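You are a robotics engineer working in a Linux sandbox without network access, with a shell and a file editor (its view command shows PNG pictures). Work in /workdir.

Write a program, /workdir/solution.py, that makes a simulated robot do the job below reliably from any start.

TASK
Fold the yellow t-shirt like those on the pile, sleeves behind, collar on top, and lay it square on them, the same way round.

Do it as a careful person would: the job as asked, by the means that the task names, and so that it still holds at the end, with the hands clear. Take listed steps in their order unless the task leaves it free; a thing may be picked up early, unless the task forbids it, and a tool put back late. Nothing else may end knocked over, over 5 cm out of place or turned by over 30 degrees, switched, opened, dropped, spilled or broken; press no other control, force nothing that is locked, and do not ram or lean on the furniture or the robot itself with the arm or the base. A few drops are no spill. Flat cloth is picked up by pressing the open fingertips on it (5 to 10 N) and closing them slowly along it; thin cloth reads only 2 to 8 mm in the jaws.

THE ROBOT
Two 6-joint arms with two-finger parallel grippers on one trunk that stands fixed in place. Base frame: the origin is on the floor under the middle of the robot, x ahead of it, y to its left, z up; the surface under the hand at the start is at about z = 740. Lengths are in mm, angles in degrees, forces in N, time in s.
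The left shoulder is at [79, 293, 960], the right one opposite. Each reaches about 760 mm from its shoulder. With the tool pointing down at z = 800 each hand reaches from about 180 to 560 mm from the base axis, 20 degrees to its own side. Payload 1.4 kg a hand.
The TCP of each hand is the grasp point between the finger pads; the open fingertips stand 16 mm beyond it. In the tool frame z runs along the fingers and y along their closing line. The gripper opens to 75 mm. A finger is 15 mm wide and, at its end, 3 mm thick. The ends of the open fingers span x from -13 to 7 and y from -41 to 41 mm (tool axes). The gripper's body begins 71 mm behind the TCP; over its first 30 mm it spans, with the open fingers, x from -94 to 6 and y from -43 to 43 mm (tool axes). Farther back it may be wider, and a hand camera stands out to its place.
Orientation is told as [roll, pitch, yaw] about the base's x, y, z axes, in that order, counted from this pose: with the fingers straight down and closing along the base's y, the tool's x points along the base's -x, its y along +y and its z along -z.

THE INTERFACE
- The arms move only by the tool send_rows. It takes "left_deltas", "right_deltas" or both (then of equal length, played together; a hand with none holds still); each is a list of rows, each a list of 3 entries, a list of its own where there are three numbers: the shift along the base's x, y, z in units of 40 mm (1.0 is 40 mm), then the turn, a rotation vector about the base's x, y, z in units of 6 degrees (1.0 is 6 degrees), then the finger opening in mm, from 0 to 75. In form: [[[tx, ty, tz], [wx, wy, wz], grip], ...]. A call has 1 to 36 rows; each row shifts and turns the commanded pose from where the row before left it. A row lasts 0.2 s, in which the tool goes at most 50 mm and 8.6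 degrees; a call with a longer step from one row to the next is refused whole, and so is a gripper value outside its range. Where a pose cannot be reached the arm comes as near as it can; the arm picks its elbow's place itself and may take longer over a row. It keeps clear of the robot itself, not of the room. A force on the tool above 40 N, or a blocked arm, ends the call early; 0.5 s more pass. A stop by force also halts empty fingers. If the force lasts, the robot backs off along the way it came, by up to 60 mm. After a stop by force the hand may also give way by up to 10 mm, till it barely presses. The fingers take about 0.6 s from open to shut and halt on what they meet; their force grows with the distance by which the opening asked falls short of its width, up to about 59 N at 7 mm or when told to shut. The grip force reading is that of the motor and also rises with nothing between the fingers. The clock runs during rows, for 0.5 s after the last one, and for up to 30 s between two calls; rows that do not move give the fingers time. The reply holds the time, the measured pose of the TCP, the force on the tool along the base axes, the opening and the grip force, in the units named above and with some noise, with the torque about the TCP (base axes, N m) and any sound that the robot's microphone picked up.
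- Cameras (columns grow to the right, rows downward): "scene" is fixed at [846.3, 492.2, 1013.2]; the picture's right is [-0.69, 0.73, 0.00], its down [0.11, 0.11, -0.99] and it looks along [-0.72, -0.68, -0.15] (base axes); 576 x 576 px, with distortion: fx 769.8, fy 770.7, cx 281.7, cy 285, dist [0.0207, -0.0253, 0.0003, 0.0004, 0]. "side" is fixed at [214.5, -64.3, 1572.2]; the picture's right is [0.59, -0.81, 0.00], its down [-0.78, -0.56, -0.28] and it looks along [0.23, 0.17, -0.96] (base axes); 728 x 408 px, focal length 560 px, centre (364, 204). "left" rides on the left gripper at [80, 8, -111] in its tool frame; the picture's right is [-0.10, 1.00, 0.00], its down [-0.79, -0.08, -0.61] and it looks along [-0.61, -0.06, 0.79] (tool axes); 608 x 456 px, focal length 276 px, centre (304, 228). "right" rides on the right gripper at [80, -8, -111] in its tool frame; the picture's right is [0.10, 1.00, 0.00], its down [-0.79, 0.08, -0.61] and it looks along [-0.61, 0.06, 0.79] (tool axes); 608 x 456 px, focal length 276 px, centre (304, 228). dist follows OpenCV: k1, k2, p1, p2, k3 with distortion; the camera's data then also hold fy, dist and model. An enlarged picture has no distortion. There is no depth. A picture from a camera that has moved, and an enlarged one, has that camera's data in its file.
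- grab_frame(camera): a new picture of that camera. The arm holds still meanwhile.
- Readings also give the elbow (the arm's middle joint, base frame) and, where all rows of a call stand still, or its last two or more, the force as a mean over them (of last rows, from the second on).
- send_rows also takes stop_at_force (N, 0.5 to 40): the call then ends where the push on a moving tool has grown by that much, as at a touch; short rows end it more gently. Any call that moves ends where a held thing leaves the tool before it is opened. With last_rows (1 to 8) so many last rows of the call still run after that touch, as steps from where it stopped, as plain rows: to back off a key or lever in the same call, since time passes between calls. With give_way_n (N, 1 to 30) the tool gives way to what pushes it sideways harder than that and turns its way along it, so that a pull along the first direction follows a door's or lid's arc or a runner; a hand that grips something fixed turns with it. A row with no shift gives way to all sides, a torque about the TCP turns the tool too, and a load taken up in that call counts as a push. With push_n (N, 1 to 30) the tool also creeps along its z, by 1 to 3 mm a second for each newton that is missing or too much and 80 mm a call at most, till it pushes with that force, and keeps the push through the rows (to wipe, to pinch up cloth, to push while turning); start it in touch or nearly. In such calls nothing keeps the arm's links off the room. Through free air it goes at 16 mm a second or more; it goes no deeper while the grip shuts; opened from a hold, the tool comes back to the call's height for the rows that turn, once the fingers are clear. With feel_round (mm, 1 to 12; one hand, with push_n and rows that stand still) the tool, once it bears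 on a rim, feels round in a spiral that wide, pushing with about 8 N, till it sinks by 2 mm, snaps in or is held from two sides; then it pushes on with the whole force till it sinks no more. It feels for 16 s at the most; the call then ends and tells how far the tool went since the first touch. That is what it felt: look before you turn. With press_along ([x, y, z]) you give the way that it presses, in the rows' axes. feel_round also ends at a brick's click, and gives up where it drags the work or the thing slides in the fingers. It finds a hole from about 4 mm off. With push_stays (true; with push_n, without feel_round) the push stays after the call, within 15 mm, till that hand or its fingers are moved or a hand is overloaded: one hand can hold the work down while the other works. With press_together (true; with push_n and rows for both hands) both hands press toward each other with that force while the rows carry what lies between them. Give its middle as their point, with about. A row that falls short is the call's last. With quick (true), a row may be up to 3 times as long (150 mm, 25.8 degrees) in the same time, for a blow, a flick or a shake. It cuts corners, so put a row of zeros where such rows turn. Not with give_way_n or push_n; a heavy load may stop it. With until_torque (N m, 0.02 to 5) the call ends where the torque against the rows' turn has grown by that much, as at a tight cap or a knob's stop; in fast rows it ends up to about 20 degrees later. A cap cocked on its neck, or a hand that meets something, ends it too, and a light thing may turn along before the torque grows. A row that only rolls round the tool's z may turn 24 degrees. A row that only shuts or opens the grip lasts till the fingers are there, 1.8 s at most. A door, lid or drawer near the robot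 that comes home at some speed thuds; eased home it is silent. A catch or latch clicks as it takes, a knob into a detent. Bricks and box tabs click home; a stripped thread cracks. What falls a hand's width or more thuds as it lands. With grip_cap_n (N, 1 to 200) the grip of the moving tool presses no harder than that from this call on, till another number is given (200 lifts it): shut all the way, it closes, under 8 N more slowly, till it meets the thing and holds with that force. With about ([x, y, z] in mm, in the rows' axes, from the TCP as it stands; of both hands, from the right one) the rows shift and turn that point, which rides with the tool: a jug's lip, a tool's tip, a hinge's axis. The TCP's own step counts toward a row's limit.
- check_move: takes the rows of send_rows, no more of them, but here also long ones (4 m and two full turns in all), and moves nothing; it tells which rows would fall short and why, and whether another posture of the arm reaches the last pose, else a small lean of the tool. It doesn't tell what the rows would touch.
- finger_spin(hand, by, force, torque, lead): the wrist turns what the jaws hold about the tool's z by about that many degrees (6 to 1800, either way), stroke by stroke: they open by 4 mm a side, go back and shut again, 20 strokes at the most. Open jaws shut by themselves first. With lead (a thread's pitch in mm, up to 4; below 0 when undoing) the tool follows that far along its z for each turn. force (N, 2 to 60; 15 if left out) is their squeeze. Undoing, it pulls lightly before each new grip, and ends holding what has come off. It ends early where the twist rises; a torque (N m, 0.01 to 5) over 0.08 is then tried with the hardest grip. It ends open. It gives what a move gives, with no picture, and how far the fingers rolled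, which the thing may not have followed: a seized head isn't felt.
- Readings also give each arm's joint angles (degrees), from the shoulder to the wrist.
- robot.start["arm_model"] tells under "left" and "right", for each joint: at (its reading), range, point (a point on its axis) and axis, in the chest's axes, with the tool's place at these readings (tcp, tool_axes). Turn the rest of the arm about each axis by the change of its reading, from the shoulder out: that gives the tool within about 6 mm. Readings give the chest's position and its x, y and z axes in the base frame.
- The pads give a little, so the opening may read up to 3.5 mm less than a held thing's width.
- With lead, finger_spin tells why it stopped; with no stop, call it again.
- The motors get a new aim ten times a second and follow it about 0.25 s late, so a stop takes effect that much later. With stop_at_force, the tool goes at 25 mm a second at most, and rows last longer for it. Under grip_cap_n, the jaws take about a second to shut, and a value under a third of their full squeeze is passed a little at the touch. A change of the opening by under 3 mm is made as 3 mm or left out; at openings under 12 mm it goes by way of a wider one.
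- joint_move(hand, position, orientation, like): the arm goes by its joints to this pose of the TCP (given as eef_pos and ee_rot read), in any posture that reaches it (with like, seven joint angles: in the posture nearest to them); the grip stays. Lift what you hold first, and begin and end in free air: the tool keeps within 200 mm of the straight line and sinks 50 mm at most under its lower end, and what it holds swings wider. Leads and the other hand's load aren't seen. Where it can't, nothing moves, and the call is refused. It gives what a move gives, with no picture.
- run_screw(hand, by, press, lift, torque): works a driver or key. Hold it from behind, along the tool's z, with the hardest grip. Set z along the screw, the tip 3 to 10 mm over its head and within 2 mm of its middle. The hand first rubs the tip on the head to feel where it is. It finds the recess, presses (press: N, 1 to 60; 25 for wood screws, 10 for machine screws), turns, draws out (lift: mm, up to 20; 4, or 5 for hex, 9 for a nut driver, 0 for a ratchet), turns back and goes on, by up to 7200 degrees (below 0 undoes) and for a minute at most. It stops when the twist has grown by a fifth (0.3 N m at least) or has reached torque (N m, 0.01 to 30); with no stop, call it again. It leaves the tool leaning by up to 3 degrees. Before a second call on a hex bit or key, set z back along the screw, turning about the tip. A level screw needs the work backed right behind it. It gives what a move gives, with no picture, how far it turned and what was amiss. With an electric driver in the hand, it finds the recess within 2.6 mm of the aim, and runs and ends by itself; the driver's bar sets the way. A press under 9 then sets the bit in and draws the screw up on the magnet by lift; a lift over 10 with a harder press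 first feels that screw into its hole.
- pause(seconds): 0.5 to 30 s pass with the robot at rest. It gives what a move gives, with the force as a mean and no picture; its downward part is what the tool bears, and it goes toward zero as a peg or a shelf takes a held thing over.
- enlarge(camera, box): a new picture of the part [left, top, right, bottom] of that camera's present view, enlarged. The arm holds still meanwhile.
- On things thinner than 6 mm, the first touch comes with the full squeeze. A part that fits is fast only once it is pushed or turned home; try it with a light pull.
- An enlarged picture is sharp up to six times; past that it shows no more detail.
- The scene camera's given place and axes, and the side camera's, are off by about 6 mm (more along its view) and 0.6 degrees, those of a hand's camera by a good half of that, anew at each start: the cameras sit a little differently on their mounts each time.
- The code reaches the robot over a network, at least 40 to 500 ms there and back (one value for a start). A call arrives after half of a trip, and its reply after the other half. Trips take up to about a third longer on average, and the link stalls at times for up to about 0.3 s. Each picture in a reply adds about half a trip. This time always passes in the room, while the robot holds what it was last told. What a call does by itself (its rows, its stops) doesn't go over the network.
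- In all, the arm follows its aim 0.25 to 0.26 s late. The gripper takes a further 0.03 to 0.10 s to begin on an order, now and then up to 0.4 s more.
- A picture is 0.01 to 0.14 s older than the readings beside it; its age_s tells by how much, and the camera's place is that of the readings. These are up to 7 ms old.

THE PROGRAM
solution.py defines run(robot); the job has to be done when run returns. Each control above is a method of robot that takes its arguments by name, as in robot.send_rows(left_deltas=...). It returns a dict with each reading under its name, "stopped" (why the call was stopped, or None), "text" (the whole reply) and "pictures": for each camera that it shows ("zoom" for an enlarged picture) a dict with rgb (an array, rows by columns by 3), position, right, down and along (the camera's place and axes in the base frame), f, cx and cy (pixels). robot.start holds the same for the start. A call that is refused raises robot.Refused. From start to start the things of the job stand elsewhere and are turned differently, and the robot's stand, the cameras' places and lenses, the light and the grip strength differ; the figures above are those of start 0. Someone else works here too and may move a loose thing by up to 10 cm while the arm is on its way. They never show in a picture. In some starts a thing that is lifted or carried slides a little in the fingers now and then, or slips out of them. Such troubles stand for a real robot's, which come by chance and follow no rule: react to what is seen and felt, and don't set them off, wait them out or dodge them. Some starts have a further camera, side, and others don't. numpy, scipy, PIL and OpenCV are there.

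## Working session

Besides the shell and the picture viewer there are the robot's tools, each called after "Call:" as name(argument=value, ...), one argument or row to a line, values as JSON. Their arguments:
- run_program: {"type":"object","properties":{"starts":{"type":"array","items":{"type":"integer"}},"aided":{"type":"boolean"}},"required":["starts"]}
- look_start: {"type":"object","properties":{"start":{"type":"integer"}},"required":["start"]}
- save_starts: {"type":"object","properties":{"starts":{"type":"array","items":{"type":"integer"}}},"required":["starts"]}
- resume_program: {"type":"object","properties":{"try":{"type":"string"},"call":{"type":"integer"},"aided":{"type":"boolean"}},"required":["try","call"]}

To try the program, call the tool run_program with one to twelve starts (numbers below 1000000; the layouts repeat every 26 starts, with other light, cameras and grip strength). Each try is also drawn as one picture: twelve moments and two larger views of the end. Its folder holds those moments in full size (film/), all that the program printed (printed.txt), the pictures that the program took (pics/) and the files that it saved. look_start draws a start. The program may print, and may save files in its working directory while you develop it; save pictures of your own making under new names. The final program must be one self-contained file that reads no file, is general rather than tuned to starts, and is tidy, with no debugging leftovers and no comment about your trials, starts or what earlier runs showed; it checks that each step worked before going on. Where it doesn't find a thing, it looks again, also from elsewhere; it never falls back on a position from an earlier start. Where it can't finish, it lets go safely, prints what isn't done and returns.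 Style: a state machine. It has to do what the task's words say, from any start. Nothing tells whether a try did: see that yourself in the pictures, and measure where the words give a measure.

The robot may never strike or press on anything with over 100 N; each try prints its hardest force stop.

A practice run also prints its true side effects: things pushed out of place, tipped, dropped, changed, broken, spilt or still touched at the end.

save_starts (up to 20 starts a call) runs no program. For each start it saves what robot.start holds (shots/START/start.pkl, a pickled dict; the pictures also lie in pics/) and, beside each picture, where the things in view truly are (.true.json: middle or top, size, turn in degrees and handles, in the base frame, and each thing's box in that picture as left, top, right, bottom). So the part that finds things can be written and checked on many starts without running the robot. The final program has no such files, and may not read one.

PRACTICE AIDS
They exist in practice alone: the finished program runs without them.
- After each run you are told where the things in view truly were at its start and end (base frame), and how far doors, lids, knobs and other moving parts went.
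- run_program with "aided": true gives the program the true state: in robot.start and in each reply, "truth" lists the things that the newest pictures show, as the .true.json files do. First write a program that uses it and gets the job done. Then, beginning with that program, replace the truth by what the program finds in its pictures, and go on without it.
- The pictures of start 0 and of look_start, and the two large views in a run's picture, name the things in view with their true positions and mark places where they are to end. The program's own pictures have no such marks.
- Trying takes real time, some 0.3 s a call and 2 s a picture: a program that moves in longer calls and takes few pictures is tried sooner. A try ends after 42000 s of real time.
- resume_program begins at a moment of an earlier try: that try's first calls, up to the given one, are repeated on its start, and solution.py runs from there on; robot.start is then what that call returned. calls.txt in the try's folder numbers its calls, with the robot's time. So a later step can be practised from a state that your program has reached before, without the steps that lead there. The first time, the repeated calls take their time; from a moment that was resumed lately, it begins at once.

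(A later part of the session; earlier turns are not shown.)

```bash
cd /workdir; cat src/d_job.py
```

```text
# ---------------------------------------------------------------- the job

TWIRL_REACH = 440.0                             # an upright hand turns freely within this radius
STAGE = 355.0                                   # the folded shirt waits this far beside the pile
FLAT_HEM, STRIP_HEM = 287.0, 248.0              # how far ahead the hem lies for folding the sides and the collar
TAPER = np.array([-14.5, -1.5])                 # a folded side against the pile's edge, at the hem and at the sleeve
DROOP = 12.0                                    # the length that is lost where the collar sinks over the hem
NEAT = 25.0                                     # how far size and edges may be from those of the pile
MOST_VISITS, MOST_TROUBLES = 14, 4              # of one state


class Job:
    """The state machine. Each state looks or acts and returns the next one; None ends the job."""

    def __init__(self, robot):
        self.rig = Rig(robot)
        self.visits, self.troubles = Counter(), Counter()
        self.frame = self.pattern = None        # the shirt while it lies open
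        self.pile = self.top = self.arm = None  # the pile, the print on its top and the arm next to it
        self.sides = []                         # the sides that are still to be folded in
        self.strip = self.package = None        # the shirt with its sides in, and fully folded
        self.middle = self.angle = None         # where the folded shirt is expected
        self.widest = 0.0                       # its width while no side is rumpled by the jaws
        self.miss = np.inf                      # how far it was from its place beside the pile, in tolerances
        self.views = []
        self.undone = "the shirt is not folded"

    def run(self):
        state = self.find_shirt
        while state is not None:
            name = state.__name__
            self.visits[name] += 1
            try:
                if self.visits[name] > MOST_VISITS:
                    raise Trouble("it does not get better")
                state = state()
            except Exception as trouble:       # also a refused call, or a measure with nothing to go on
                print(f"Trouble in {name}: {trouble}")
                self.troubles[name] += 1
                self.rig.withdraw()
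                state = self.second_look(state) if self.troubles[name] < MOST_TROUBLES else None
        print(f"Not done: {self.undone}." if self.undone else "The shirt lies folded on the pile.")

    def second_look(self, state):
        """The state to go on with after trouble: the one that looks at what the troubled one works on."""
        return {self.centre_shirt: self.check_flat, self.fold_side: self.check_side, self.draw_in: self.check_strip,
                self.fold_collar: self.check_strip, self.line_up: self.check_package,
                self.lay_on: self.draw_back}.get(state, state)

    def find_shirt(self):
        """Find the open shirt, and calibrate the arms and their cameras on its outline."""
        rig, wider = self.rig, 35 * self.troubles["find_shirt"]
        self.views = look(rig, *[mirrored(rig, (x, y + wider, z), yaw, pitch) for x, y, z, yaw, pitch in (
            (330, 165, 975, 0, 0), (400, 210, 955, -75, 0), (500, 170, 915, -30, -10),
            (330, 150, 885, 30, 0), (270, 150, 865, 0, 0))])
        balance(self.views)
        frame, likeness = match_pattern(Plan(self.views))
        if likeness < 0.55:
            raise Trouble("no open shirt is in sight")
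        self.frame, self.pattern, share = fit_shirt(self.views, frame, PATTERN, True)
        for arm in rig.arms:
            arm.goal = arm.pose().but(grip=0)
        if share < 0.6:
            raise Trouble("the shirt's outline does not show")
        return self.find_pile if self.pile is None else self.centre_shirt

    def find_pile(self):
        """Find the pile in the views so far, or else by looking outward on both sides."""
        again = self.troubles["find_pile"]
        near = None if again else find_pile(self.views)
        if near is None:
            self.views = look(self.rig, *[
                {arm: vantage(arm, np.array([x, arm.side * y, TABLE + 60]), arm.side * (yaw - 30 * again), 330)
                 for arm in self.rig.arms} for x, y, yaw in ((450, 400, 0), (400, 580, 45), (560, 560, 45))])
            near = find_pile(self.views)
        if near is None:
            raise Trouble("no pile is in sight")
        self.arm = self.rig.left if near[1] > 0 else self.rig.right
        self.measure_pile(near)
        self.sides = [self.arm.side, -self.arm.side]
        self.rig.travel({self.arm: self.rig.rest(self.arm)})
        return self.centre_shirt

    def measure_pile(self, near):
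        views = look_round(self.rig, self.arm, np.r_[near[:2], TABLE + 62])
        mark = find_print(views, np.r_[near[:2], TABLE + 62])
        if mark is None:
            raise Trouble("the top of the pile does not show")
        pile = measure_folded(views, mark, mark[2] - 5)
        if pile.likeness < 0:
            raise Trouble("the collar on the pile does not show")
        self.pile, self.top = pile, mark

    def room(self, frame):
        """How much farther than needed the pile is from a flat shirt and from the fingers that pinch it."""
        pile, flip = self.pile, (1, self.arm.side)

        def distance(points):
            offset = pile.frame.local(frame.point(*(points * flip).T)) - (pile.length / 2 - 8, 0)
            return np.linalg.norm(np.maximum(np.abs(offset) - (pile.length / 2, pile.width / 2), 0), axis=1).min()
        return min(distance(np.array([HEM_CORNER, SLEEVE_END])) - 30, distance(outline_samples(self.pattern)[0]) - 8)

    def centre_shirt(self):
        """Slide the shirt to where both hands reach its sides, with its sleeve clear of the pile."""
        away = -self.arm.side
        places = [Frame(FLAT_HEM, away * y, away * angle) for y, angle in ((8, 0), (16, 0), (18, 2), (20, 4), (22, 6))]
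        wanted = next((frame for frame in places if self.room(frame) > 6), places[-1])
        along, across = np.abs(wanted.local(self.frame.origin))
        there = along < 15 and across < 22 and abs(wrap(self.frame.angle - wanted.angle)) < 4.5
        if there and self.room(self.frame) > min(self.room(wanted) - 10, 0) or self.visits["centre_shirt"] > 3:
            return self.fold_side
        slide(self.rig, self.frame, wanted, hold_pairs(self.frame, wanted))
        self.frame = wanted
        return self.check_flat

    def check_flat(self):
        """See where the open shirt has got to."""
        views = look_across(self.rig, self.frame.point(220, 0))
        self.frame, _, share = fit_shirt(views, match_pattern(Plan(views))[0], self.pattern, False)
        return self.centre_shirt if share > 0.5 else self.find_shirt

    def fold_lines(self, side):
        """The fold's distances from the middle at the hem and at the sleeve, for the width of the pile.

        The hem is made narrower, so that the shoulders will cover it; both spread a little as the shirt is moved."""
        half = self.pile.width / 2 + TAPER
        if side != self.arm.side:
            patch = Patch(self.views, self.frame, (200, 0))
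            folded = [np.median(np.abs(patch.sides(*zone)[:, 1 if side > 0 else 2])) for zone in ((15, 90), (290, 370))]
            half -= 0.5 * np.clip(folded - half, -20, 20)
        return half + (-3, 17 if side == self.arm.side else 19)

    def fold_side(self):
        """Fold the next side in, with its sleeve, onto the shirt's back."""
        side, layer = self.sides[0], 2 - len(self.sides)
        fold_side(self.rig, self.frame, side, HEM_CORNER, SLEEVE_END, self.fold_lines(side), layer, self.pattern)
        return self.check_side

    def check_side(self):
        """Look at the side in hand: fold it again if it is flat, tuck in what sticks out, or go on."""
        side, layer = self.sides[0], 2 - len(self.sides)
        self.views = look_across(self.rig, self.frame.point(220, 0))
        frame, _, share = fit_shirt(self.views, self.frame, self.pattern, False)
        if share > 0.3:
            self.frame = frame
        elif layer == 0:
            return self.find_shirt
        u, right, left = Patch(self.views, self.frame, (200, 0)).sides(8, 420).T
        out = left if side > 0 else -right
        if out[u < 60].max(initial=0) > PATTERN[0, 1] - 12 and out.max() > PATTERN[3, 1] - 25:
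            return self.fold_side
        loose = []
        for zone in (u < 150, u > 200):
            farthest = out[zone].max(initial=0)
            places = u[zone & (out > farthest - 8)]
            loose.append((places[len(places) // 4], farthest + 3) if farthest > self.pile.width / 2 + 32 else None)
        if any(loose) and self.visits["tuck", side] < 2:
            self.visits["tuck", side] += 1
            fold_side(self.rig, self.frame, side, *loose, self.fold_lines(side), 1)
            return self.check_side
        self.sides.pop(0)
        if self.sides:
            return self.fold_side
        self.strip = Folded(self.views, self.frame.point(220, 0), self.frame.angle, CLOTH, 300)
        return self.draw_in

    def draw_in(self):
        """Draw the strip nearer, so that the hands reach its shoulders."""
        frame = self.strip.frame
        hem, collar = frame.origin[1], frame.point(self.strip.length, 0)[1]
        if abs(collar) < 22 and abs(frame.angle) < 3.5:
            wanted, holds = Frame(STRIP_HEM, np.clip(hem, -15, 15), frame.angle), [(60, 60), (60, -60)]
        else:
            wanted, holds = Frame(STRIP_HEM, 0, 0), [(320, 0), (60, 0)][::1 if collar > 0 else -1]
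        slide(self.rig, frame, wanted, [np.array(holds)])
        self.frame = wanted
        return self.check_strip

    def check_strip(self):
        """Measure the strip; if its collar is already folded over, go on to that."""
        self.views = look_across(self.rig, self.frame.point(220, 0))
        if Patch(self.views, self.frame, (220, 0)).ends(-np.inf, np.inf)[:, 2].max() > 1.3 * self.pile.length:
            self.strip = Folded(self.views, self.frame.point(220, 0), self.frame.angle, CLOTH, 300)
            if self.strip.length > 1.5 * self.pile.length:
                self.frame = self.strip.frame
                return self.fold_collar
        self.middle, self.angle = self.frame.point(self.pile.length / 2 - 15, 0), self.frame.angle + 180
        return self.check_package

    def fold_collar(self):
        """Fold the strip to the length of the pile, with its layers flush on the side by which it will be taken."""
        fold_collar(self.rig, self.strip, self.pile.length + DROOP, self.arm.side)
        self.middle, self.angle = self.frame.point(self.pile.length / 2 - 15, 0), self.frame.angle + 180
        return self.check_package

    def check_package(self):
        """Measure the folded shirt; if it is still a strip, go back to that."""
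        middle = np.r_[self.middle[:2], PACKAGE + 12]
        views = look_round(self.rig, self.arm, middle)
        self.package = package = measure_folded(views, middle, PACKAGE, self.angle)
        if package.length > 1.5 * self.pile.length:
            return self.check_strip
        mark = find_print(views, np.r_[package.middle()[:2], PACKAGE + 12])
        if mark is not None:                    # a collar that has curled back falls open when the shirt is lifted
            beyond_print = self.pile.length - self.pile.frame.local(self.top)[0] - DROOP / 2
            package.length = max(package.length, package.frame.local(mark)[0] + beyond_print)
        self.middle, self.angle, self.widest = package.middle(), package.frame.angle, max(self.widest, package.width)
        self.undone = "the folded shirt is not on the pile"
        return self.line_up

    def stage(self):
        """The place beside the pile from which the folded shirt is drawn onto it."""
        place = self.pile.frame.point(self.pile.length / 2, -self.arm.side * STAGE)
        too_far = np.clip(np.linalg.norm((place - self.arm.points[0])[:2]) - 520, 0, 50)
        return place + (max(305 - place[0], 0) - too_far) * self.pile.frame.u

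    def line_up(self):
        """Turn the folded shirt the same way round as the pile and bring it beside it."""
        arm, place = self.arm, self.stage()
        spin = wrap(self.pile.frame.angle - self.angle)
        along, across = np.abs(self.pile.frame.local(place) - self.pile.frame.local(self.middle))
        miss = max(abs(spin) / 9, along / 25, across / 28)
        before, self.miss = self.miss, np.inf
        if miss < 1 + 0.5 * max(self.visits["line_up"] - self.troubles["line_up"] - 3, 0):
            return self.check_pile
        if miss > 3 and abs(miss - before) < 0.05 * miss:
            raise Trouble("the shirt does not follow the fingers")
        if abs(spin) > 30:
            offset = (place - arm.points[0]) * (1, 1, 0)
            place = place - offset * max(1 - TWIRL_REACH / np.linalg.norm(offset), 0)
            swing = bearing(offset) - bearing(self.middle - arm.points[0])
            spin = swing + wrap(spin - swing)
        shove(self.rig, arm, self.package.patch, self.middle, place, spin, self.troubles["line_up"])
        self.middle, self.angle, self.miss = place, self.pile.frame.angle, miss
        return self.check_package

    def check_pile(self):
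        """Make sure that the pile is still where it was."""
        before = self.pile
        self.measure_pile(before.middle())
        shift = np.linalg.norm(self.pile.middle() - before.middle())
        spin = wrap(self.pile.frame.angle - before.frame.angle)
        return self.check_package if shift > 12 or abs(spin) > 5 else self.lay_on

    def lay_on(self):
        """Lay the folded shirt on the pile."""
        draw_onto(self.rig, self.arm, self.package, self.pile, self.top[2], self.troubles["lay_on"])
        return self.inspect

    def draw_back(self):
        """Find a shirt that has not got onto the pile, and draw it clear by the side that lies on the table."""
        pile, away = self.pile, -self.arm.side
        between = pile.length / 2, away * (STAGE - 80)
        views = look_round(self.rig, self.arm, pile.frame.point(*between, PACKAGE + 12))
        beside = sorted((away * (pile.width / 2 + 25), away * (STAGE + 200)))
        patch = Patch(views, pile.frame, between, PACKAGE, ((-100, pile.length + 100), beside))
        u, right, left = np.median(patch.sides(-np.inf, np.inf), 0)
        middle = (left if away > 0 else right) - away * self.package.width / 2
        if abs(middle) < STAGE - 60:
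            hold = away * (self.package.width / 2 - 55)
            start, end = pile.frame.point(u, middle + hold), pile.frame.point(u, away * STAGE + hold)
            shove(self.rig, self.arm, patch, start, end, 0)
            middle = away * STAGE
        self.middle = pile.frame.point(u, middle)
        return self.check_package

    def inspect(self):
        """See that the shirt lies on top, with its print over that of the pile and its edges on the pile's."""
        pile, middle = self.pile, np.r_[self.pile.middle()[:2], self.top[2] + 22]
        views = look_round(self.rig, self.arm, middle)
        patch = Patch(views, pile.frame, (110, 0), self.top[2] + 8, ((-120, 340), (-220, 220)))
        right, left = np.median(patch.sides(20, pile.length - 45)[:, 1:], 0) * (-1, 1) - pile.width / 2
        near, far = -np.median(patch.ends(-60, 60)[:, 1]), patch.collar()[0] - pile.length
        mark = find_print(views, middle)
        if max(right, left) > 80 or (mark is not None and mark[2] < self.top[2] + 12):
            return self.draw_back
        if mark is None or max(right, left, near, far, *np.abs(mark - self.top)[:2]) > NEAT:
            self.undone = "the folded shirt does not lie square on the pile"
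        elif max(near + far, right + left, pile.length - self.package.length, pile.width - self.widest) > NEAT:
            self.undone = "the shirt on the pile is not folded to the size of the others"
        else:
            self.undone = None
        return self.finish

    def finish(self):
        self.rig.travel({arm: self.rig.rest(arm) for arm in self.rig.arms})


def run(robot):
    Job(robot).run()
```

```bash
cd /workdir; cat dev/stages2.py; cat dev/hook.py; cat dev/final.py | head -60; ls runs/099_start3102 runs/099_start3102/film; tail -32 runs/099_start3102/calls.txt | cut -c1-200
```

```text
import sys; sys.path.insert(0,'/workdir/dev')
from stages import *
from arc import centre
def one(spec):
    d=dirs(spec[:3],[spec[4:]])[0]; P,pairs,get=setup(d); last=max(k for k,p in enumerate(P) if 'left' in p)
    z=lambda p:json.load(open(p[:-4]+'.json'))['position'][2]
    high=[k for k in range(last) if 'left' in P[k] and z(P[k])>1000][-1]
    ims=[label(top(pairs(P[high-2:high+2]),Frame(205,5,0),((-30,520),(-120,120)),748,2.36),spec[4:]+' %d'%((last-high)//2-1))]
    R=[p for p in P[last+2:] if z(p)>1010]
    for k in range(0,len(R),4):
        V=get(R[k:k+4]); m=centre(V)
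        if 790<m[2]<815 and k+4<len(R): continue
        pk=measure_folded(V,m,PACKAGE if m[2]<790 else 805,180 if k==0 else None)
        ims.append(label(above(V,Frame(*pk.frame.point(112,0)[:2],pk.frame.angle),758 if m[2]<790 else 822,1.2,140,125),'%.0fx%.0f %.0f'%(pk.length,pk.width,pk.frame.angle)))
    return ims
cv2.imwrite('/workdir/dev/v.jpg',grid(Pool(2).map(one,sys.argv[1:])),[cv2.IMWRITE_JPEG_QUALITY,88])


# ---- development harness
import os, glob, pickle, time, traceback
START = int(os.path.basename(os.getcwd()).split('start')[1].split('_')[0]) if 'start' in os.path.basename(os.getcwd()) else 0
OUT = open('out.txt', 'w', buffering=1)
np.set_printoptions(linewidth=200, formatter={'float': lambda v: '%.1f' % v})
def say(*a): print(*a, file=OUT)
RESUME = None; STOP = None; TRACE = (); SNAPS = {}
class Halt(BaseException): pass
class Spy:
    def __init__(s, robot): s.r = robot; s.start = robot.start; s.n = 0; s.truth = {}; s.clock = 0; s.note(robot.start); s.state = ''; s.k = 0
    def note(s, r):
        for t in r.get('truth') or []:
            if 'own_corners' in t: s.truth['shirt'] = t
            elif 'folded' in t['name'] and t['centre'][2] > 785: s.truth['pile'] = t
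    def tell(s, label):
        t = s.truth.get('shirt')
        if t: say('TRUTH', label, dict(c=np.array(t['own_corners']).round().astype(int).tolist(), neck=t['neck'], top=t['top_z'], centre=t.get('centre'), size=t.get('size'), k=t['corners'], pile=[s.truth.get('pile', {}).get(k) for k in ('centre', 'yaw')]))
    def snap(s, cam, name):
        try: p = s.grab_frame(camera=cam)['pictures'][cam]['rgb']
        except Exception: return
        cv2.imwrite('s_%03d_%s.jpg' % (s.n, name), p[..., ::-1])
    def zoom(s, rig, arm, name):
        x, y = s.box; p = s.enlarge(camera=arm.name, box=[x - 90, y - 70, x + 90, y + 70])['pictures']['zoom']['rgb']
        cv2.imwrite('s_%03d_%s.jpg' % (s.n, name), p[::-1, ::-1, ::-1])
    def __getattr__(s, name):
        f = getattr(s.r, name)
        if name == 'Refused': return f
        def call(**k):
            r = f(**k); s.n += 1; s.note(r)
            if name in ('send_rows', 'joint_move', 'pause'):
                s.clock = r['clock']
                say('  #%d %s t=%.1f' % (s.n, name[:5], r['clock']), *['%s %s %s g%.1f F%s' % (h[0], np.array(r[h + '_eef_pos']), np.array(r[h + '_ee_rot']), r[h + '_finger_gap'], np.array(r[h + '_ft_force'])) for h in ('left', 'right') if h + '_deltas' in k or k.get('hand') == h], r['stopped'] or '', [r[x] for x in r if 'reach' in x] or '')
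            if name == 'check_move' and 'every row is in reach' not in r['text']: say('  #%d check' % s.n, r['text'][:260].replace('\n', ' '))
            return r
        return call
def freeze(o):
    if isinstance(o, Arm): return ('arm', o.name)
    if isinstance(o, (Frame, Pose, Folded, Patch, View)): return ('obj', type(o).__name__, {k: freeze(v) for k, v in o.__dict__.items() if k != 'yellow'})
    if isinstance(o, list): return [freeze(x) for x in o]
    return o
def thaw(o, rig):
    if isinstance(o, tuple) and len(o) and isinstance(o[0], str):
        if o[0] == 'arm': return getattr(rig, o[1])
        if o[0] == 'obj':
            c = globals()[o[1]]; x = c.__new__(c); x.__dict__.update({k: thaw(v, rig) for k, v in o[2].items()})
            if o[1] == 'View': x.yellow = yellowness(x.rgb)
            return x
    if isinstance(o, list): return [thaw(x, rig) for x in o]
    return o
def keep(name, V):
    pickle.dump([(v.arm.name, v.q, v.arm.errors, v.rgb, v.focal, v.centre, v.mount_place, v.mount_axes, v.clear.astype(np.uint8)) for v in V], open('v_%s.pkl' % name, 'wb'))
def report(s, f, label):
    if 'pile' not in s.truth: return
    t, p = s.truth['shirt'], s.truth['pile']; L = lambda q: (f.frame.local(np.array(q, float)) - (f.length / 2, 0)).round().astype(int).tolist()
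    say('REP', label, 'hem', L(t['own_corners'][:2]), 'slv', L(t['own_corners'][2:]), 'neck', L(t['neck']), 'c', L(t['centre']), 'top', int(t['top_z']), *(('pile', L(p['centre']), '%.0f' % wrap(p['yaw'] + 90 - f.frame.angle)) if label != 'package' else ()))
def overhang(job, views):
    pile = job.pile; patch = Patch(views, pile.frame, (110, 0), job.top[2] + 8, ((-120, 340), (-220, 220)))
    right, left = np.median(patch.sides(20, pile.length - 45)[:, 1:], 0) * (-1, 1) - pile.width / 2
    return np.array([-np.median(patch.ends(-60, 60)[:, 1]), patch.collar()[0] - pile.length, right, left])
def mark_of(job, views):
    m = find_print(views, np.r_[job.pile.middle()[:2], job.top[2] + 22])
    return None if m is None else np.r_[job.pile.frame.local(m) - job.pile.frame.local(job.top), m[2] - job.top[2]]
def brief(p): return None if p is None else '%s %.1f L %.0f W %.0f neck %.0f like %.1f' % (p.middle()[:2], p.frame.angle, p.length, p.width, 0, p.likeness)
def after(name, call):
    f = globals()[name]
    def g(*a, **k):
        r = f(*a, **k); call(r, *a, **k); return r
    globals()[name] = g
def looked(V, rig, *a):
    s = rig.robot; s.V = V; s.k += 1; keep('%02d_%s' % (s.k, s.state), V); s.tell('%02d_%s' % (s.k, s.state))
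after('look', looked)
after('fit_shirt', lambda r, *a: say('FIT', r[0].origin[:2], '%.1f share %.2f' % (r[0].angle, r[2])))
after('pinch', lambda r, rig, g: say('PINCH', [(a.name, a.gap) for a in g]))
after('scoop', lambda r, rig, arm, *a: (say('SCOOP', arm.gap, arm.goal.tip)))
_missing = Patch.missing
def missing(p, v): r = _missing(p, v); say('MISSING %.2f' % r); return r
Patch.missing = missing
_smooth = smooth_out
def smooth_out(rig, arm, outward):
    say('NOTE lag', Frame(0, 0, bearing(outward) + 90).local(arm.pose().tip - arm.goal.tip), '%.1f' % (arm.pose().tip[2] - arm.goal.tip[2])); _smooth(rig, arm, outward)
after('collar_path', lambda r, arm, held, strip, length, pull, sideways, lean, roll: arm.side > 0 and say('COLLAR', lean, roll, '%.0f %.0f' % (length, pull)))
after('lower_length', lambda r, V, f: (say('LOWER', r), keep('lower%d' % len(glob.glob('v_lower*')), V)))
_follow = Rig.follow
def follow(rig, paths, **k):
    s = rig.robot
    _follow(rig, paths, **k)
    if s.state in TRACE and s.state != 'lay_on' and any(a.gap > 0.6 and a.goal.grip in (0, 24, 30) for a in paths): s.snap('scene', s.state); s.tell('trace')
Rig.follow = follow
def watched(name):
    f = getattr(Job, name)
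    def state(job):
        s = job.rig.robot; s.state = name; say('STATE', name, 'call', s.n, 't %.0f' % s.clock)
        data = dict(state=name, k=s.k, job={k: freeze(v) for k, v in job.__dict__.items() if k not in ('rig', 'views', 'find_shirt')}, views=freeze(job.views) if name == 'fold_side' and len(job.sides) == 1 else [],
                    arms={a.name: {k: freeze(v) for k, v in a.__dict__.items()} for a in job.rig.arms})
        pickle.dump(data, open('st_%03d_%s.pkl' % (s.n, name), 'wb'))
        if STOP and STOP(job, name): raise Halt()
        try: r = f(job)
        except Exception as e: say('TROUBLE', name, repr(e)); say([t.name for t in traceback.extract_tb(e.__traceback__)][2:]); raise
        if name in ('find_pile', 'check_pile'): say('PILE', brief(job.pile), job.top[2])
        if name in ('check_strip',) and job.strip or r is not None and r.__name__ == 'draw_in': say('STRIP', brief(job.strip), job.strip.patch.sides(10, 420)[::25, 1:].T.astype(int).tolist())
        if name == 'check_package': say('PACKAGE', brief(job.package))
        if name == 'inspect': say('OVERHANG', overhang(job, s.V)); say('MARK', mark_of(job, s.V)); report(s, job.pile, 'final')
        if name == 'check_package': report(s, job.package, 'package')
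        if name == 'find_shirt': say('ERRORS', job.rig.left.errors, job.rig.right.errors)
        return r
    state.__name__ = name; setattr(Job, name, state)
for _n in [k for k, v in vars(Job).items() if callable(v) and k not in ('__init__', 'run', 'second_look', 'measure_pile', 'fold_lines', 'stage') and v.__code__.co_argcount == 1]: watched(_n)
def variant(k): pass
def run(robot):
    spy = Spy(robot); variant(START // 26); job = None
    if RESUME and type(robot).__name__ != 'Dry':
        folder, call = RESUME(robot.start); path = sorted(glob.glob('/workdir/runs/%s/st_%03d_*.pkl' % (folder, call)), key=os.path.getmtime)[0]; data = pickle.load(open(path, 'rb'))
        spy.start = {**pickle.load(open('/workdir/shots/%d/start.pkl' % (START % 26), 'rb')), **robot.start}; spy.n = call; spy.k = data['k']
        job = Job(spy)
        for a in job.rig.arms: a.__dict__.update({k: thaw(v, job.rig) for k, v in data['arms'][a.name].items()}); a.read(robot.start)
        job.__dict__.update({k: thaw(v, job.rig) for k, v in data['job'].items()}); job.views = thaw(data['views'], job.rig)
        job.visits[data['state']] -= 1; job.find_shirt = getattr(job, data['state'])
    try: (job or Job(spy)).run()
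    except Halt: pass
    except Exception as e: say(traceback.format_exc()); print('CRASH', repr(e)[:150])
"""final.py RUN...: outline of the pile before and after, each side from the views above that side"""
import sys; sys.path.insert(0,'/workdir/dev')
from stages import *
def profile(V,f,z):
    us=np.arange(-125,126,2.); vs=np.arange(0,150,1.); out=[]
    for side in (-1,1):
        W=sorted(V,key=lambda v:abs(f.local(v.place)[1]-side*95))[:2]; E=[]
        for v in W:
            Q=f.point(*np.meshgrid(us,side*vs,indexing='ij'),z); c,b=v.shows(Q)
            c=cv2.morphologyEx(c.astype(np.uint8),cv2.MORPH_OPEN,np.ones((3,3),np.uint8)).astype(bool)
            k=np.where(c.any(1),len(vs)-1-c[:,::-1].argmax(1),0); ok=b[np.arange(len(us)),np.minimum(k+3,len(vs)-1)]&c.any(1)
            E.append(np.where(ok,vs[k]+.5,np.nan))
        out.append(np.fmin(*E))
    return us,np.array(out)
def ends(V,f,z):
    p=Patch(V,f,(0,0),z,((-200,200),(-200,200))); e=p.ends(-85,85); return -e[:,1].min(),e[:,2].max()
def job(d):
    P,pairs,get=setup(d); E,B=get(P[-4:]),get(P[-9:-5]); n=d.split('start')[1]
    near=find_pile(E); mark=find_print(B,np.r_[near[:2],802]); pile=measure_folded(B,mark,mark[2]-5); f=Frame(*pile.middle()[:2],pile.frame.angle)
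    us,b=profile(B,f,mark[2]-10); _,e=profile(E,f,mark[2]+12); m=np.abs(us)<100
    return [int(n),*np.nanmax(b[:,m],1),*ends(B,f,mark[2]-8),*np.nanmax(e[:,m],1),*np.nanmedian(e[:,np.abs(us)<80],1),*ends(E,f,mark[2]+10)]
if __name__=='__main__':
    A=np.array(Pool(2).map(job,[d for r in sys.argv[1:] for d in dirs(r)]))
    A=np.c_[A,A[:,1]+A[:,2],A[:,3]+A[:,4],A[:,5]+A[:,6],A[:,7]+A[:,8],A[:,9]+A[:,10]]
    fmt='%s pile R%.0f L%.0f N%.0f F%.0f | end max R%.0f L%.0f median R%.0f L%.0f N%.0f F%.0f | pile %.0fx%.0f end %.0f(%.0f)x%.0f'
    for a in A: print(fmt%(int(a[0]),*a[1:]))
    print(fmt%('mean',*A[:,1:].mean(0))); print(fmt%('sd  ',*A[:,1:].std(0)))
runs/099_start3102:
calls.txt
film
film.png
pics
printed.txt
solution.py

runs/099_start3102/film:
00_0s.png
01_18s.png
02_41s.png
03_67s.png
04_88s.png
05_112s.png
06_134s.png
07_158s.png
08_187s.png
09_233s.png
10_274s.png
11_315s.png
242 269.1 s send_rows
243 270.1 s send_rows
244 271.1 s send_rows
245 273.5 s send_rows
246 274.3 s send_rows
247 275.1 s send_rows
248 275.9 s send_rows
249 277.1 s send_rows
250 278.3 s send_rows
251 279.8 s send_rows
252 282.0 s send_rows
253 283.8 s send_rows
254 290.6 s send_rows
255 293.9 s send_rows
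256 294.0 s check_move
257 297.2 s send_rows
258 298.3 s pause
259 298.4 s grab_frame
260 298.6 s check_move
261 299.8 s send_rows
262 300.8 s pause
263 300.9 s grab_frame
264 301.1 s check_move
265 306.9 s send_rows
266 308.0 s pause
267 308.1 s grab_frame
268 308.3 s check_move
269 309.3 s send_rows
270 310.4 s pause
271 310.5 s grab_frame
272 310.7 s check_move
273 314.5 s send_rows
```

```bash
cd /workdir; rm -f dev/v.jpg; python3 dev/stages2.py 099_3102 097_3110 099_3094 099_3136; ls dev | tail -n +81; ls runs | cut -c1-3 | uniq -c | tail -30 | tr '\n' ' '
```

```text
solution_069.py
solution_076.py
solution_082.py
solution_087.py
solution_097.py
solution_099.py
src_043
src_045
src_051
src_052
src_055
src_065
src_069
src_076
src_082
src_087
src_097
src_099
src_old
src_old2
src_old3
src_old4
src_old5
src_old6
src_old7
src_old8
stages.py
stages2.py
steps.py
steps2.py
stiff.py
sum.sh
survey.py
t10.py
t11.py
t12.py
t13.py
t14.py
t15.py
t16.py
t17.py
t18.py
t19.py
t20.py
t21.py
t22.py
t23.py
t24.py
t25.py
t26.py
t27.py
t28.py
t29.py
t3.py
t30.py
t31.py
t32.py
t33.py
t34.py
t35.py
t36.py
t37.py
t38.py
t39.py
t4.py
t40.py
t41.py
t42.py
t43.py
t44.py
t45.py
t5.py
t6.py
t7.py
t8.py
t9.py
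t_cal.py
t_mask.py
t_pile.py
t_pile2.py
t_reach.py
t_stereo.py
tpl.py
tplfit.py
v.jpg
v0.py
v069.jpg
v078.jpg
v1.py
v10.py
v2.jpg
v2.py
v3.jpg
v3.py
v4.py
v5.py
v6.py
v7.py
v8.py
v9.py
w1.py
w2.py
w3.py
w4.py
widths.py
x1.py
x2.py
x3.py
x4.py
x5.py
x6.py
x7.py
x8.py
x9.py
x_parts.py
x_resume.py
x_slide.py
zoom_end.py
      1 061       1 062       1 063       1 064      12 065      12 067      12 069       1 071       1 072       1 073       1 074       1 075      12 076      12 078      12 080      12 081       1 083       1 084       1 085       1 086       1 087      12 088      12 090       4 092       1 093       1 094       1 095       1 096      12 097      12 099 
```

View /workdir/dev/v.jpg

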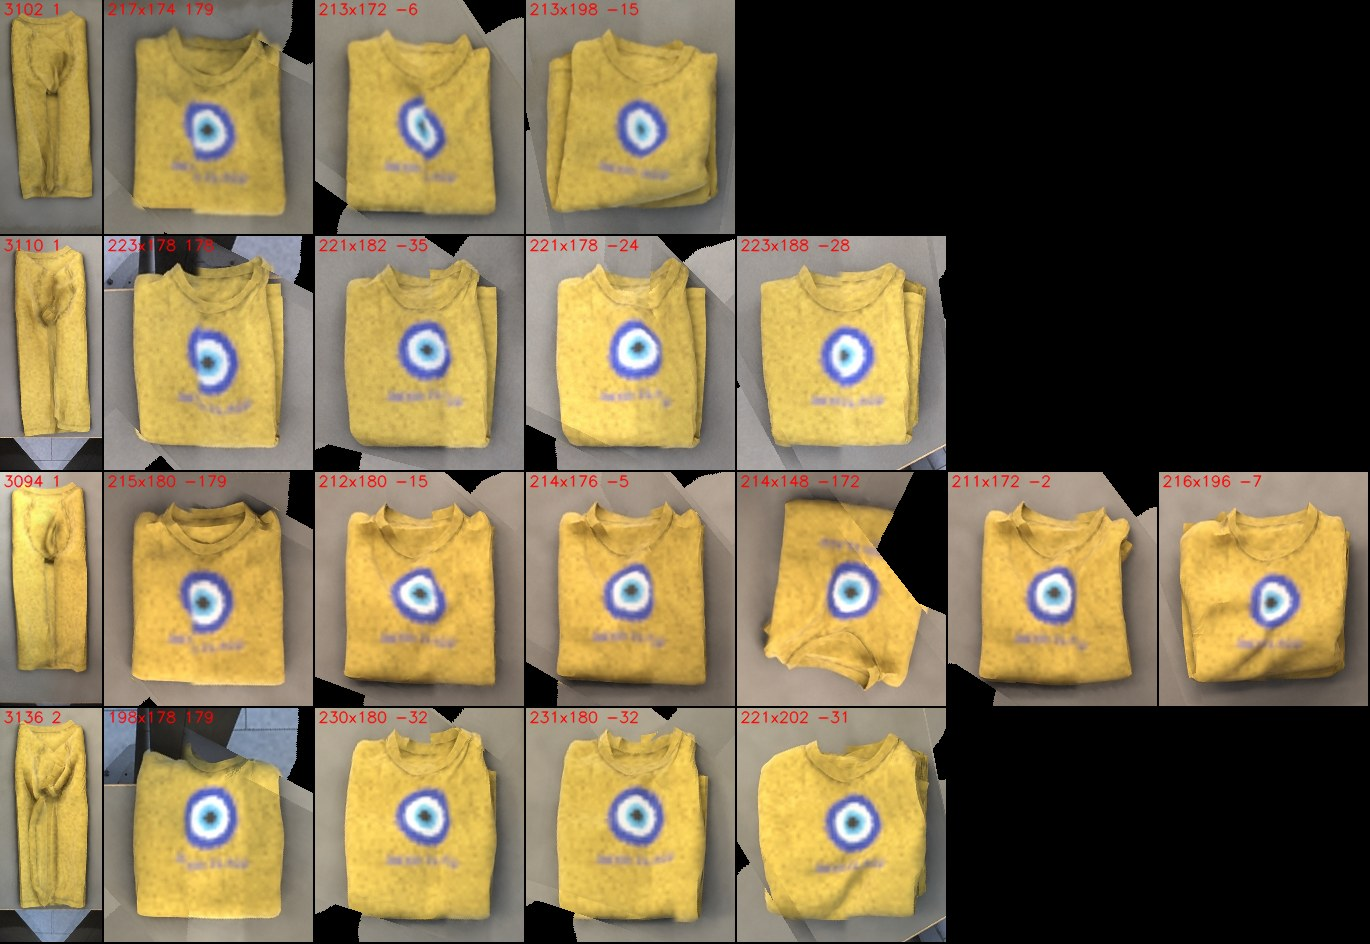

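```bash
cd /workdir; for r in $(ls runs | cut -c1-3 | uniq | tail -32); do echo -n "$r:$(ls runs/${r}_*/out.txt 2>/dev/null | wc -l) "; done; echo; cat dev/shear.py; sed -n '/STATE lay_on/,$p' runs/081_start*/out.txt | head -40 | cut -c1-220
```

```text
059:12 060:1 061:1 062:1 063:1 064:1 065:0 067:0 069:0 071:1 072:1 073:1 074:1 075:1 076:0 078:0 080:12 081:0 083:1 084:1 085:1 086:1 087:1 088:0 090:0 092:4 093:1 094:1 095:1 096:1 097:0 099:0 
import sys,re,glob,numpy as np
for d in sorted(glob.glob('/workdir/runs/%s_*'%sys.argv[1])):
    R={}
    for l in open(d+'/out.txt'):
        if l.startswith('REP'): R.setdefault(l.split()[1],[]).append(np.array(re.findall(r'-?\d+',l),float))
    if 'final' not in R: continue
    f=lambda x:(x[[1,3,5,7,9]]-x[11]).astype(int)
    print(d[-4:],'first',f(R['package'][0]),'pack',f(R['package'][-1]),*[ '%s %s'%(k,f(R[k][-1])-f(R['package'][-1])) for k in ('held','final') if k in R],'c-pile',R['final'][-1][10:12]-R['final'][-1][13:15])sed: can't read runs/081_start*/out.txt: No such file or directory
```

```bash
cd /workdir; cat src/b_vision.py
```

```text
# ---------------------------------------------------------------- seeing

CLOTH, PACKAGE = TABLE + 3, TABLE + 12          # heights of the flat shirt's outline and of the folded one's
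# Half of a t-shirt's outline as (along from the hem, across from the middle): hem corner,
# armpit, lower and upper end of the sleeve, shoulder, collar. It is fitted to what is seen.
PATTERN = np.array([(0, 166.5), (262, 167), (246.5, 204.5), (341, 264), (405.5, 152), (441, 62)])
# The top edge from the middle outward, as (across, along from the collar's tips).
COLLAR_LINE = np.array([(0, -12), (25, -10), (38, -5), (51, 0), (62, -7), (152, -43)])
HAND_MASK = np.array([(304, 178), (326, 188), (345, 235), (404, 290), (412, 322), (492, 332), (500, 456),
                      (108, 456), (116, 332), (196, 322), (204, 290), (263, 235), (282, 188)])
IS_CLOTH = 0.42                                 # of the way from the table's colour to the shirt's
ERROR_SPREAD = np.array([1.5, 1.5, 1.5, 3, 3, 3] + [0.4] * 3 + [3] * 3 + [6] * 3)


def yellowness(rgb):
    """Green over blue: unlike red, it also tells overexposed cloth from a table in warm light."""
    image = cv2.GaussianBlur(rgb, (0, 0), 0.8).astype(np.float32)
    return (image[..., 1] - image[..., 2]) / (image.max(2) + 25)


def sample(image, pixels, outside=0.0):
    pixels = np.asarray(pixels, np.float32) - 0.5
    return cv2.remap(image, pixels[..., 0], pixels[..., 1], cv2.INTER_LINEAR, borderValue=outside)


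class View:
    """A picture from a hand's camera, with its place corrected by the arm's calibration."""

    def __init__(self, rig, arm, picture):
        self.arm, self.q, self.rgb = arm, arm.q.copy(), picture["rgb"]
        self.focal, self.centre = picture["f"], np.array([picture["cx"], picture["cy"]])
        tcp, tool, _, _ = arm.chain(self.q)
        self.mount_place = tool.T @ (np.array(picture["position"]) - tcp)
        self.mount_axes = tool.T @ np.array([picture["right"], picture["down"], picture["along"]]).T
        self.yellow = yellowness(self.rgb)
        self.locate()
        self.clear = self.unhidden(rig.other(arm))

    def placed(self, errors):
        tcp, tool, _, _ = self.arm.true_chain(self.q, errors)
        return tcp + tool @ (self.mount_place + errors[9:12]), tool @ from_rotvec(errors[6:9]) @ self.mount_axes

    def locate(self):
        self.place, self.axes = self.placed(self.arm.errors)

    def project(self, points, placed=None):
        place, axes = placed or (self.place, self.axes)
        local = (points - place) @ axes
        return self.centre + self.focal * local[..., :2] / np.maximum(local[..., 2:], 1.0)

    def rays(self, pixels):
        flat = (np.asarray(pixels, float) - self.centre) / self.focal
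        return np.concatenate([flat, np.ones_like(flat[..., :1])], -1) @ self.axes.T

    def cloth(self, pixels):
        """How much a grid of pixels looks like cloth: 0 is the bare table and 1 the shirt."""
        bare, cloth = self.arm.tones
        return (sample(self.yellow, pixels) - bare) / (cloth - bare)

    def sees(self, points):
        return (sample(self.clear, self.project(points)) > 0.99) & ((points - self.place) @ self.axes[:, 2] > 30)

    def shows(self, points):
        """For a grid of points: where the picture shows cloth, and where it shows something else."""
        seen, cloth = self.sees(points), self.cloth(self.project(points)) > IS_CLOTH
        return seen & cloth, seen & ~cloth

    def unhidden(self, other):
        """1 where neither the camera's own shut hand nor the other arm is in the way."""
        clear = np.ones(self.yellow.shape, np.uint8)
        cv2.fillPoly(clear, [HAND_MASK], 0)
        tcp, tool, joints, _ = other.true_chain(other.q)
        body = tcp + tool @ (-44, 0, -85)
        limbs = [(tcp + tool @ TIP, body, 14, 66), (body, joints[4], 66, 50), (joints[4], joints[3], 50, 50),
                 (body, tcp + tool @ (85, 0, -111), 22, 28), (joints[3], joints[2], 48, 52)]
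        rays = self.rays(np.stack(np.meshgrid(np.arange(2, clear.shape[1], 4), np.arange(2, clear.shape[0], 4)), -1))
        rays /= np.linalg.norm(rays, axis=-1, keepdims=True)
        free = np.ones(rays.shape[:2], bool)
        for start, end, first, last in limbs:
            for t in np.linspace(0, 1, 9):
                offset = start + t * (end - start) - self.place
                free &= offset @ offset - np.maximum(rays @ offset, 0) ** 2 > (first + t * (last - first)) ** 2
        return clear * cv2.resize(free.astype(np.float32), clear.shape[::-1], interpolation=cv2.INTER_NEAREST)

    def edges(self, points, normals, reach):
        """Where the cloth ends near the points, along their outward normals.

        Gives the indices of the points with a clear edge, the edges' pixels and their normals."""
        pixels = self.project(points)
        along = self.project(points + np.cross(UP, normals)) - pixels
        along /= np.linalg.norm(along, axis=1)[:, None] + 1e-9
        across = np.c_[-along[:, 1], along[:, 0]]
        scale = ((self.project(points + normals) - pixels) * across).sum(1)
        across *= np.sign(scale)[:, None]
        width = np.clip(np.abs(scale) * reach, 2, 60)
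        steps = np.arange(-int(width.max()) - 3, int(width.max()) + 3.1, 0.5)
        lines = pixels[:, None] + across[:, None] * steps[None, :, None]
        cloth, clear = self.cloth(lines), sample(self.clear, lines)
        drop = (cloth[:, :-12] - cloth[:, 12:]) * (np.minimum(clear[:, :-12], clear[:, 12:]) > 0.99)
        drop *= np.abs(steps[6:-6]) <= width[:, None]
        best = drop.argmax(1)
        found = np.flatnonzero((drop.max(1) > 0.5) & ((points - self.place) @ self.axes[:, 2] > 30))
        offsets = []
        for i in found:
            ramp = cloth[i, best[i]:best[i] + 13]
            middle = (ramp[0] + ramp[-1]) / 2
            k = np.argmax(ramp < middle)
            offsets.append(steps[best[i] + k - 1] + 0.5 * (ramp[k - 1] - middle) / (ramp[k - 1] - ramp[k]))
        return found, pixels[found] + across[found] * np.array(offsets)[:, None], across[found]


def balance(views):
    """Find how yellow the bare table and the cloth are to each camera, from its views of the work area."""
    points = Frame(0, 0, 0).point(*np.meshgrid(np.arange(200, 720, 5), np.arange(-500, 501, 5)), CLOTH)
    for arm in {view.arm for view in views}:
        tones = np.concatenate([sample(view.yellow, view.project(points))[view.sees(points)]
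                                for view in views if view.arm is arm])
        split = np.percentile(tones, (5, 95)).mean()
        bare = np.median(tones[tones <= split])
        arm.tones = bare, max(np.median(tones[tones >= split]), bare + 0.15)


class Plan:
    """The views merged into one picture of a level plane, seen from above."""
    CELL, X0, Y0, SHAPE = 2.5, 80.0, -820.0, (340, 580)

    def __init__(self, views, z=CLOTH):
        rows, columns = np.indices(self.SHAPE)
        self.points = np.stack([self.X0 + rows * self.CELL, self.Y0 + columns * self.CELL, np.full(self.SHAPE, z)], -1)
        total, cloth = np.zeros(self.SHAPE), np.zeros(self.SHAPE)
        for view in views:
            pixels, offset = view.project(self.points), self.points - view.place
            weight = sample(view.clear, pixels) * (offset @ view.axes[:, 2] > 30)
            weight = weight * (offset[..., 2] ** 2 / (offset ** 2).sum(-1)) ** 2
            total += weight
            cloth += weight * np.clip(2.5 * (view.cloth(pixels) - IS_CLOTH) + 0.5, 0, 1)
        self.seen = total > 0.01
        self.cloth = cloth / np.maximum(total, 1e-6) * self.seen


def outline(pattern):
    """The closed outline of a shirt, in its own (u, v)."""
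    return np.r_[pattern, pattern[::-1] * (1, -1)]


def outline_samples(pattern):
    """Points along the shirt's straight edges and their outward normals, in (u, v)."""
    def edges(corners):
        return list(zip(corners, np.roll(corners, -1, 0)))
    points, normals = [], []
    for (a, b), (nominal_a, nominal_b) in zip(edges(outline(pattern)), edges(outline(PATTERN))):
        length = np.linalg.norm(nominal_b - nominal_a)
        if min(nominal_a[0], nominal_b[0]) < PATTERN[-1, 0]:
            t = np.arange(7, length - 6, 7) / length
            points.append(a + t[:, None] * (b - a))
            normals.append(np.tile((b - a)[::-1] * (-1, 1) / np.linalg.norm(b - a), (len(t), 1)))
    return np.concatenate(points), np.concatenate(normals)


def match_pattern(plan):
    """The frame in which a flat shirt best covers the cloth seen, and how well (1 is exact)."""
    signed = cv2.resize(((2 * plan.cloth - 1) * plan.seen).astype(np.float32), None, fx=0.5, fy=0.5,
                        interpolation=cv2.INTER_AREA)
    cell, half, best = 2 * plan.CELL, 80, (-np.inf, None)
    for angle in range(-180, 180, 4):
        corners = Frame(0, 0, angle).point(*(outline(PATTERN) - (220, 0)).T)
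        body = np.zeros((2 * half + 1, 2 * half + 1), np.uint8)
        cv2.fillPoly(body, [np.round(corners[:, 1::-1] / cell + half).astype(np.int32)], 1)
        kernel = 2.0 * body - cv2.dilate(body, np.ones((13, 13), np.uint8))
        score = cv2.filter2D(signed, -1, kernel.astype(np.float32), borderType=cv2.BORDER_CONSTANT)
        row, column = np.unravel_index(score.argmax(), score.shape)
        if score[row, column] / np.abs(kernel).sum() > best[0]:
            middle = np.array([plan.X0 + row * cell, plan.Y0 + column * cell]) - 220 * heading(angle)[:2]
            best = score[row, column] / np.abs(kernel).sum(), Frame(*middle, angle)
    return best[1], best[0]


def fit_shirt(views, frame, pattern, calibrate):
    """Fit the flat shirt's frame to the views; with calibrate, also its pattern and the arms' errors.

    Gives the frame, the pattern and the share of the outline that was found where it should be."""
    arms = list(dict.fromkeys(view.arm for view in views)) if calibrate else []
    state = np.r_[frame.origin[:2], frame.angle, np.zeros(11 * calibrate), *[arm.errors for arm in arms]]
    spread = np.r_[np.full(11 * calibrate, 1.5), np.tile(ERROR_SPREAD, len(arms))]

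    def unpack(state):
        shape = PATTERN + np.r_[0, state[3:14]].reshape(-1, 2) if calibrate else pattern
        errors = {arm: state[14 + 15 * k:29 + 15 * k] for k, arm in enumerate(arms)}
        return Frame(*state[:3]), shape, errors

    def misses(state, matches):
        frame, shape, errors = unpack(state)
        points = frame.point(*outline_samples(shape)[0].T, CLOTH)
        parts = [((view.project(points[found], view.placed(errors[view.arm]) if calibrate else None) - pixels)
                  * across).sum(1) for view, (found, pixels, across) in zip(views, matches)]
        return np.concatenate(parts)

    for reach in (50, 35, 20, 10, 6) if calibrate else (25, 12, 6):
        frame, shape, _ = unpack(state)
        points, normals = outline_samples(shape)
        matches = [view.edges(frame.point(*points.T, CLOTH), frame.point(*normals.T, 0) - frame.origin, reach)
                   for view in views]
        if sum(len(found) for found, _, _ in matches) < 20:
            return frame, shape, 0.0
        for _ in range(2):
            miss = misses(state, matches)
            jacobian = np.array([(misses(state + 0.01 * unit, matches) - miss) / 0.01 for unit in np.eye(len(state))]).T
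            weight = 0.25 / (1 + (miss / (0.25 * reach)) ** 2)
            prior = np.r_[0.01, 0.01, 0.25, spread ** -2.0]
            state = state - np.linalg.solve(jacobian.T @ (jacobian * weight[:, None]) + np.diag(prior),
                                            jacobian.T @ (weight * miss) + prior * np.r_[0, 0, 0, state[3:]])
        for arm, errors in unpack(state)[2].items():
            arm.errors = errors
        for view in views:
            view.locate()
    frame, shape, _ = unpack(state)
    agreeing = np.concatenate([found for found, _, _ in matches])[np.abs(misses(state, matches)) < 3]
    return frame, shape, len(set(agreeing.tolist())) / len(points)


class Patch:
    """The footprint of a piece of cloth in a frame: what no view shows to be bare."""
    CELL = 2.0

    def __init__(self, views, frame, inside, z=CLOTH, span=((-100, 540), (-320, 320))):
        self.frame = frame
        self.us, self.vs = (np.arange(low, high + 1, self.CELL) for low, high in span)
        self.points = frame.point(*np.meshgrid(self.us, self.vs, indexing="ij"), z)
        cloth, bare = np.any([view.shows(self.points) for view in views], 0)
        solid = cv2.morphologyEx((cloth & ~bare).astype(np.uint8), cv2.MORPH_OPEN, np.ones((3, 3), np.uint8))
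        seed = (inside[1] - self.vs[0]) / self.CELL, (inside[0] - self.us[0]) / self.CELL
        contours = [c for c in cv2.findContours(solid, cv2.RETR_EXTERNAL, cv2.CHAIN_APPROX_NONE)[0]
                    if cv2.contourArea(c) > 1500]
        if not contours:
            raise Trouble("the shirt is not where it should be")
        contour = max(contours, key=lambda c: cv2.pointPolygonTest(c, seed, True))
        self.mask = cv2.drawContours(np.zeros_like(solid), [contour], 0, 1, -1).astype(bool)

    def missing(self, view):
        """The share of the footprint's rim that a later view finds bare. Print and glare amid cloth do not count."""
        depth = self.CELL * cv2.distanceTransform(self.mask.astype(np.uint8), cv2.DIST_L2, 3)
        cloth, other = view.shows(self.points * (1, 1, 0) + CLOTH * UP)
        rim, covered = (depth > 12) & (depth < 26) & (cloth | other), (cloth & self.mask).astype(np.uint8)
        if covered.any():
            cv2.fillConvexPoly(covered, cv2.convexHull(cv2.findNonZero(covered)), 1)
        return (rim & (covered == 0)).sum() / max(rim.sum(), 1)

    def sides(self, first, last):
        """Rows of u, right edge and left edge, for u from first to last."""
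        rows = np.flatnonzero((self.us >= first) & (self.us <= last) & self.mask.any(1))
        mask = self.mask[rows]
        return np.c_[self.us[rows], self.vs[mask.argmax(1)] - 1, self.vs[::-1][mask[:, ::-1].argmax(1)] + 1]

    def ends(self, first, last):
        """Rows of v, near edge and far edge, for v from first to last."""
        columns = np.flatnonzero((self.vs >= first) & (self.vs <= last) & self.mask.any(0))
        mask = self.mask[:, columns]
        return np.c_[self.vs[columns], self.us[mask.argmax(0)] - 1, self.us[::-1][mask[::-1].argmax(0)] + 1]

    def box(self):
        """The middle of the smallest rectangle round the footprint, and the heading of one of its sides."""
        rows, columns = np.nonzero(self.mask)
        middle, _, angle = cv2.minAreaRect(np.float32(np.c_[self.us[rows], self.vs[columns]]))
        return self.frame.point(*middle), self.frame.angle + angle

    def collar(self):
        """The far end taken as a collar: u of its tips, and its likeness.

        The likeness is by how much a collar fits the end better than a straight edge does."""
        def misfit(v, end):
            line = np.polyfit(v, end, 1)
            return np.abs(end - np.polyval(line, v)).mean(), line[1]
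        far = np.median(self.ends(-np.inf, np.inf)[:, 2])
        middle = np.median(self.sides(far - 90, far - 40)[:, 1:].mean(1))
        fits = []
        for centre in middle + np.arange(-25, 26):
            v, _, end = self.ends(centre - 74, centre + 74).T
            if len(v) > 60:
                miss, tips = misfit(v - centre, end - np.interp(np.abs(v - centre), *COLLAR_LINE.T))
                fits.append((miss, tips, misfit(v - centre, end)[0] - miss))
        return min(fits)[1:] if fits else (far, -np.inf)


class Folded:
    """A shirt folded to an oblong. Its frame is at the middle of the near end and heads for the far one."""

    def __init__(self, views, middle, angle, z, half_length=200):
        span = (-half_length, half_length), (-220, 220)
        for _ in range(2):
            patch = Patch(views, Frame(*middle[:2], angle), (0, 0), z, span)
            near, far = np.median(patch.ends(-np.inf, np.inf)[:, 1:], 0)
            if far - near < 110:
                raise Trouble("the shirt does not look folded")
            u, right, left = patch.sides(near + 20, far - 35).T
            slope, offset = np.polyfit(u, (right + left) / 2, 1)
            v, end, _ = patch.ends(offset + slope * near - 60, offset + slope * near + 60).T
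            share = 150.0 ** 2 / (150.0 ** 2 + (far - near) ** 2)       # a short oblong also goes by its end
            middle = patch.frame.point((near + far) / 2, offset + slope * (near + far) / 2)
            angle += np.degrees(np.arctan((1 - share) * slope - share * np.polyfit(v, end, 1)[0]))
        self.frame = Frame(*(middle + (np.median(end) - (near + far) / 2) * heading(angle))[:2], wrap(angle))
        self.patch = Patch(views, self.frame, (100, 0), z, ((-60, 2 * half_length), span[1]))
        self.length, self.likeness = self.patch.collar()
        self.width = float(np.median(left - right))

    def middle(self):
        return self.frame.point(self.length / 2, 0)


def lower_length(views, frame):
    """From the hem to the fold, while a strip is being laid over itself.

    Each hand sees its own side. Glare can only shorten a measure, so the longer one counts for more."""
    us, lengths = np.arange(-50.0, 320.0), []
    for view in views:
        cloth, _ = view.shows(frame.point(*np.meshgrid(us, view.arm.side * np.arange(10, 71, 4)), PACKAGE))
        cloth = cv2.morphologyEx(cloth.astype(np.uint8), cv2.MORPH_OPEN, np.ones((1, 9), np.uint8))
        lengths.append(np.median(us[::-1][cloth[:, ::-1].argmax(1)]) - np.median(us[cloth.argmax(1)]))
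    return max(np.mean(lengths), max(lengths) - 5)


def sight_print(view, near):
    """The direction in which a view shows the round blue print of a shirt's front near a point, or None."""
    def grown(cells):
        return cv2.dilate(disc, np.ones((2 * cells + 1,) * 2, np.uint8))
    steps = np.arange(-150, 151, 1.5)
    points = Frame(*near[:2], 0).point(*np.meshgrid(steps, steps, indexing="ij"), near[2])
    seen, cloth = view.sees(points), view.cloth(view.project(points))
    blue = seen & (cloth < -0.4)
    for contour in cv2.findContours(blue.astype(np.uint8), cv2.RETR_LIST, cv2.CHAIN_APPROX_NONE)[0]:
        disc = cv2.drawContours(np.zeros(blue.shape, np.uint8), [cv2.convexHull(contour)], 0, 1, -1)
        if not 800 < disc.sum() < 4000:
            continue
        if seen[grown(4) > disc].mean() > 0.97 and (cloth[grown(9) > grown(5)] > IS_CLOTH).mean() > 0.7:
            ray = points[disc > 0].mean(0) - view.place
            return ray / np.linalg.norm(ray)
    return None


def find_print(views, near):
    """Where the print near a point is; None unless two views show all of it."""
    sights = [(view.place, sight_print(view, near)) for view in views]
    sights = [(place, np.eye(3) - np.outer(ray, ray)) for place, ray in sights if ray is not None]
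    if len(sights) < 2:
        return None
    return np.linalg.solve(sum(across for _, across in sights), sum(across @ place for place, across in sights))


def find_pile(views):
    """About where the pile is, from the cloth round its print; None if no view shows it."""
    plan = Plan(views, TABLE + 55)
    radius = np.hypot(*(np.indices((61, 61)) - 30)) * plan.CELL
    ring, disc = (np.float32(part) / part.sum() for part in ((radius > 42) & (radius < 72), radius < 26))
    score = np.minimum(cv2.filter2D(np.float32(plan.cloth), -1, ring),
                       cv2.filter2D(np.float32(plan.seen * (1 - plan.cloth)), -1, disc))
    return plan.points[np.unravel_index(score.argmax(), score.shape)] if score.max() > 0.78 else None


def measure_folded(views, near, z, expected=None):
    """The folded shirt near a point. Its collar tells its heading; one that is expected is favoured."""
    def merit(folded):
        surprise = 0 if expected is None else abs(wrap(folded.frame.angle - expected))
        return folded.likeness + (folded.length - folded.width - surprise) / 30
    middle, angle = Patch(views, Frame(*near[:2], 0), (0, 0), z, ((-200, 200),) * 2).box()
    return max((Folded(views, middle, angle + quarter, z) for quarter in (0, 90, 180, 270)), key=merit)
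```

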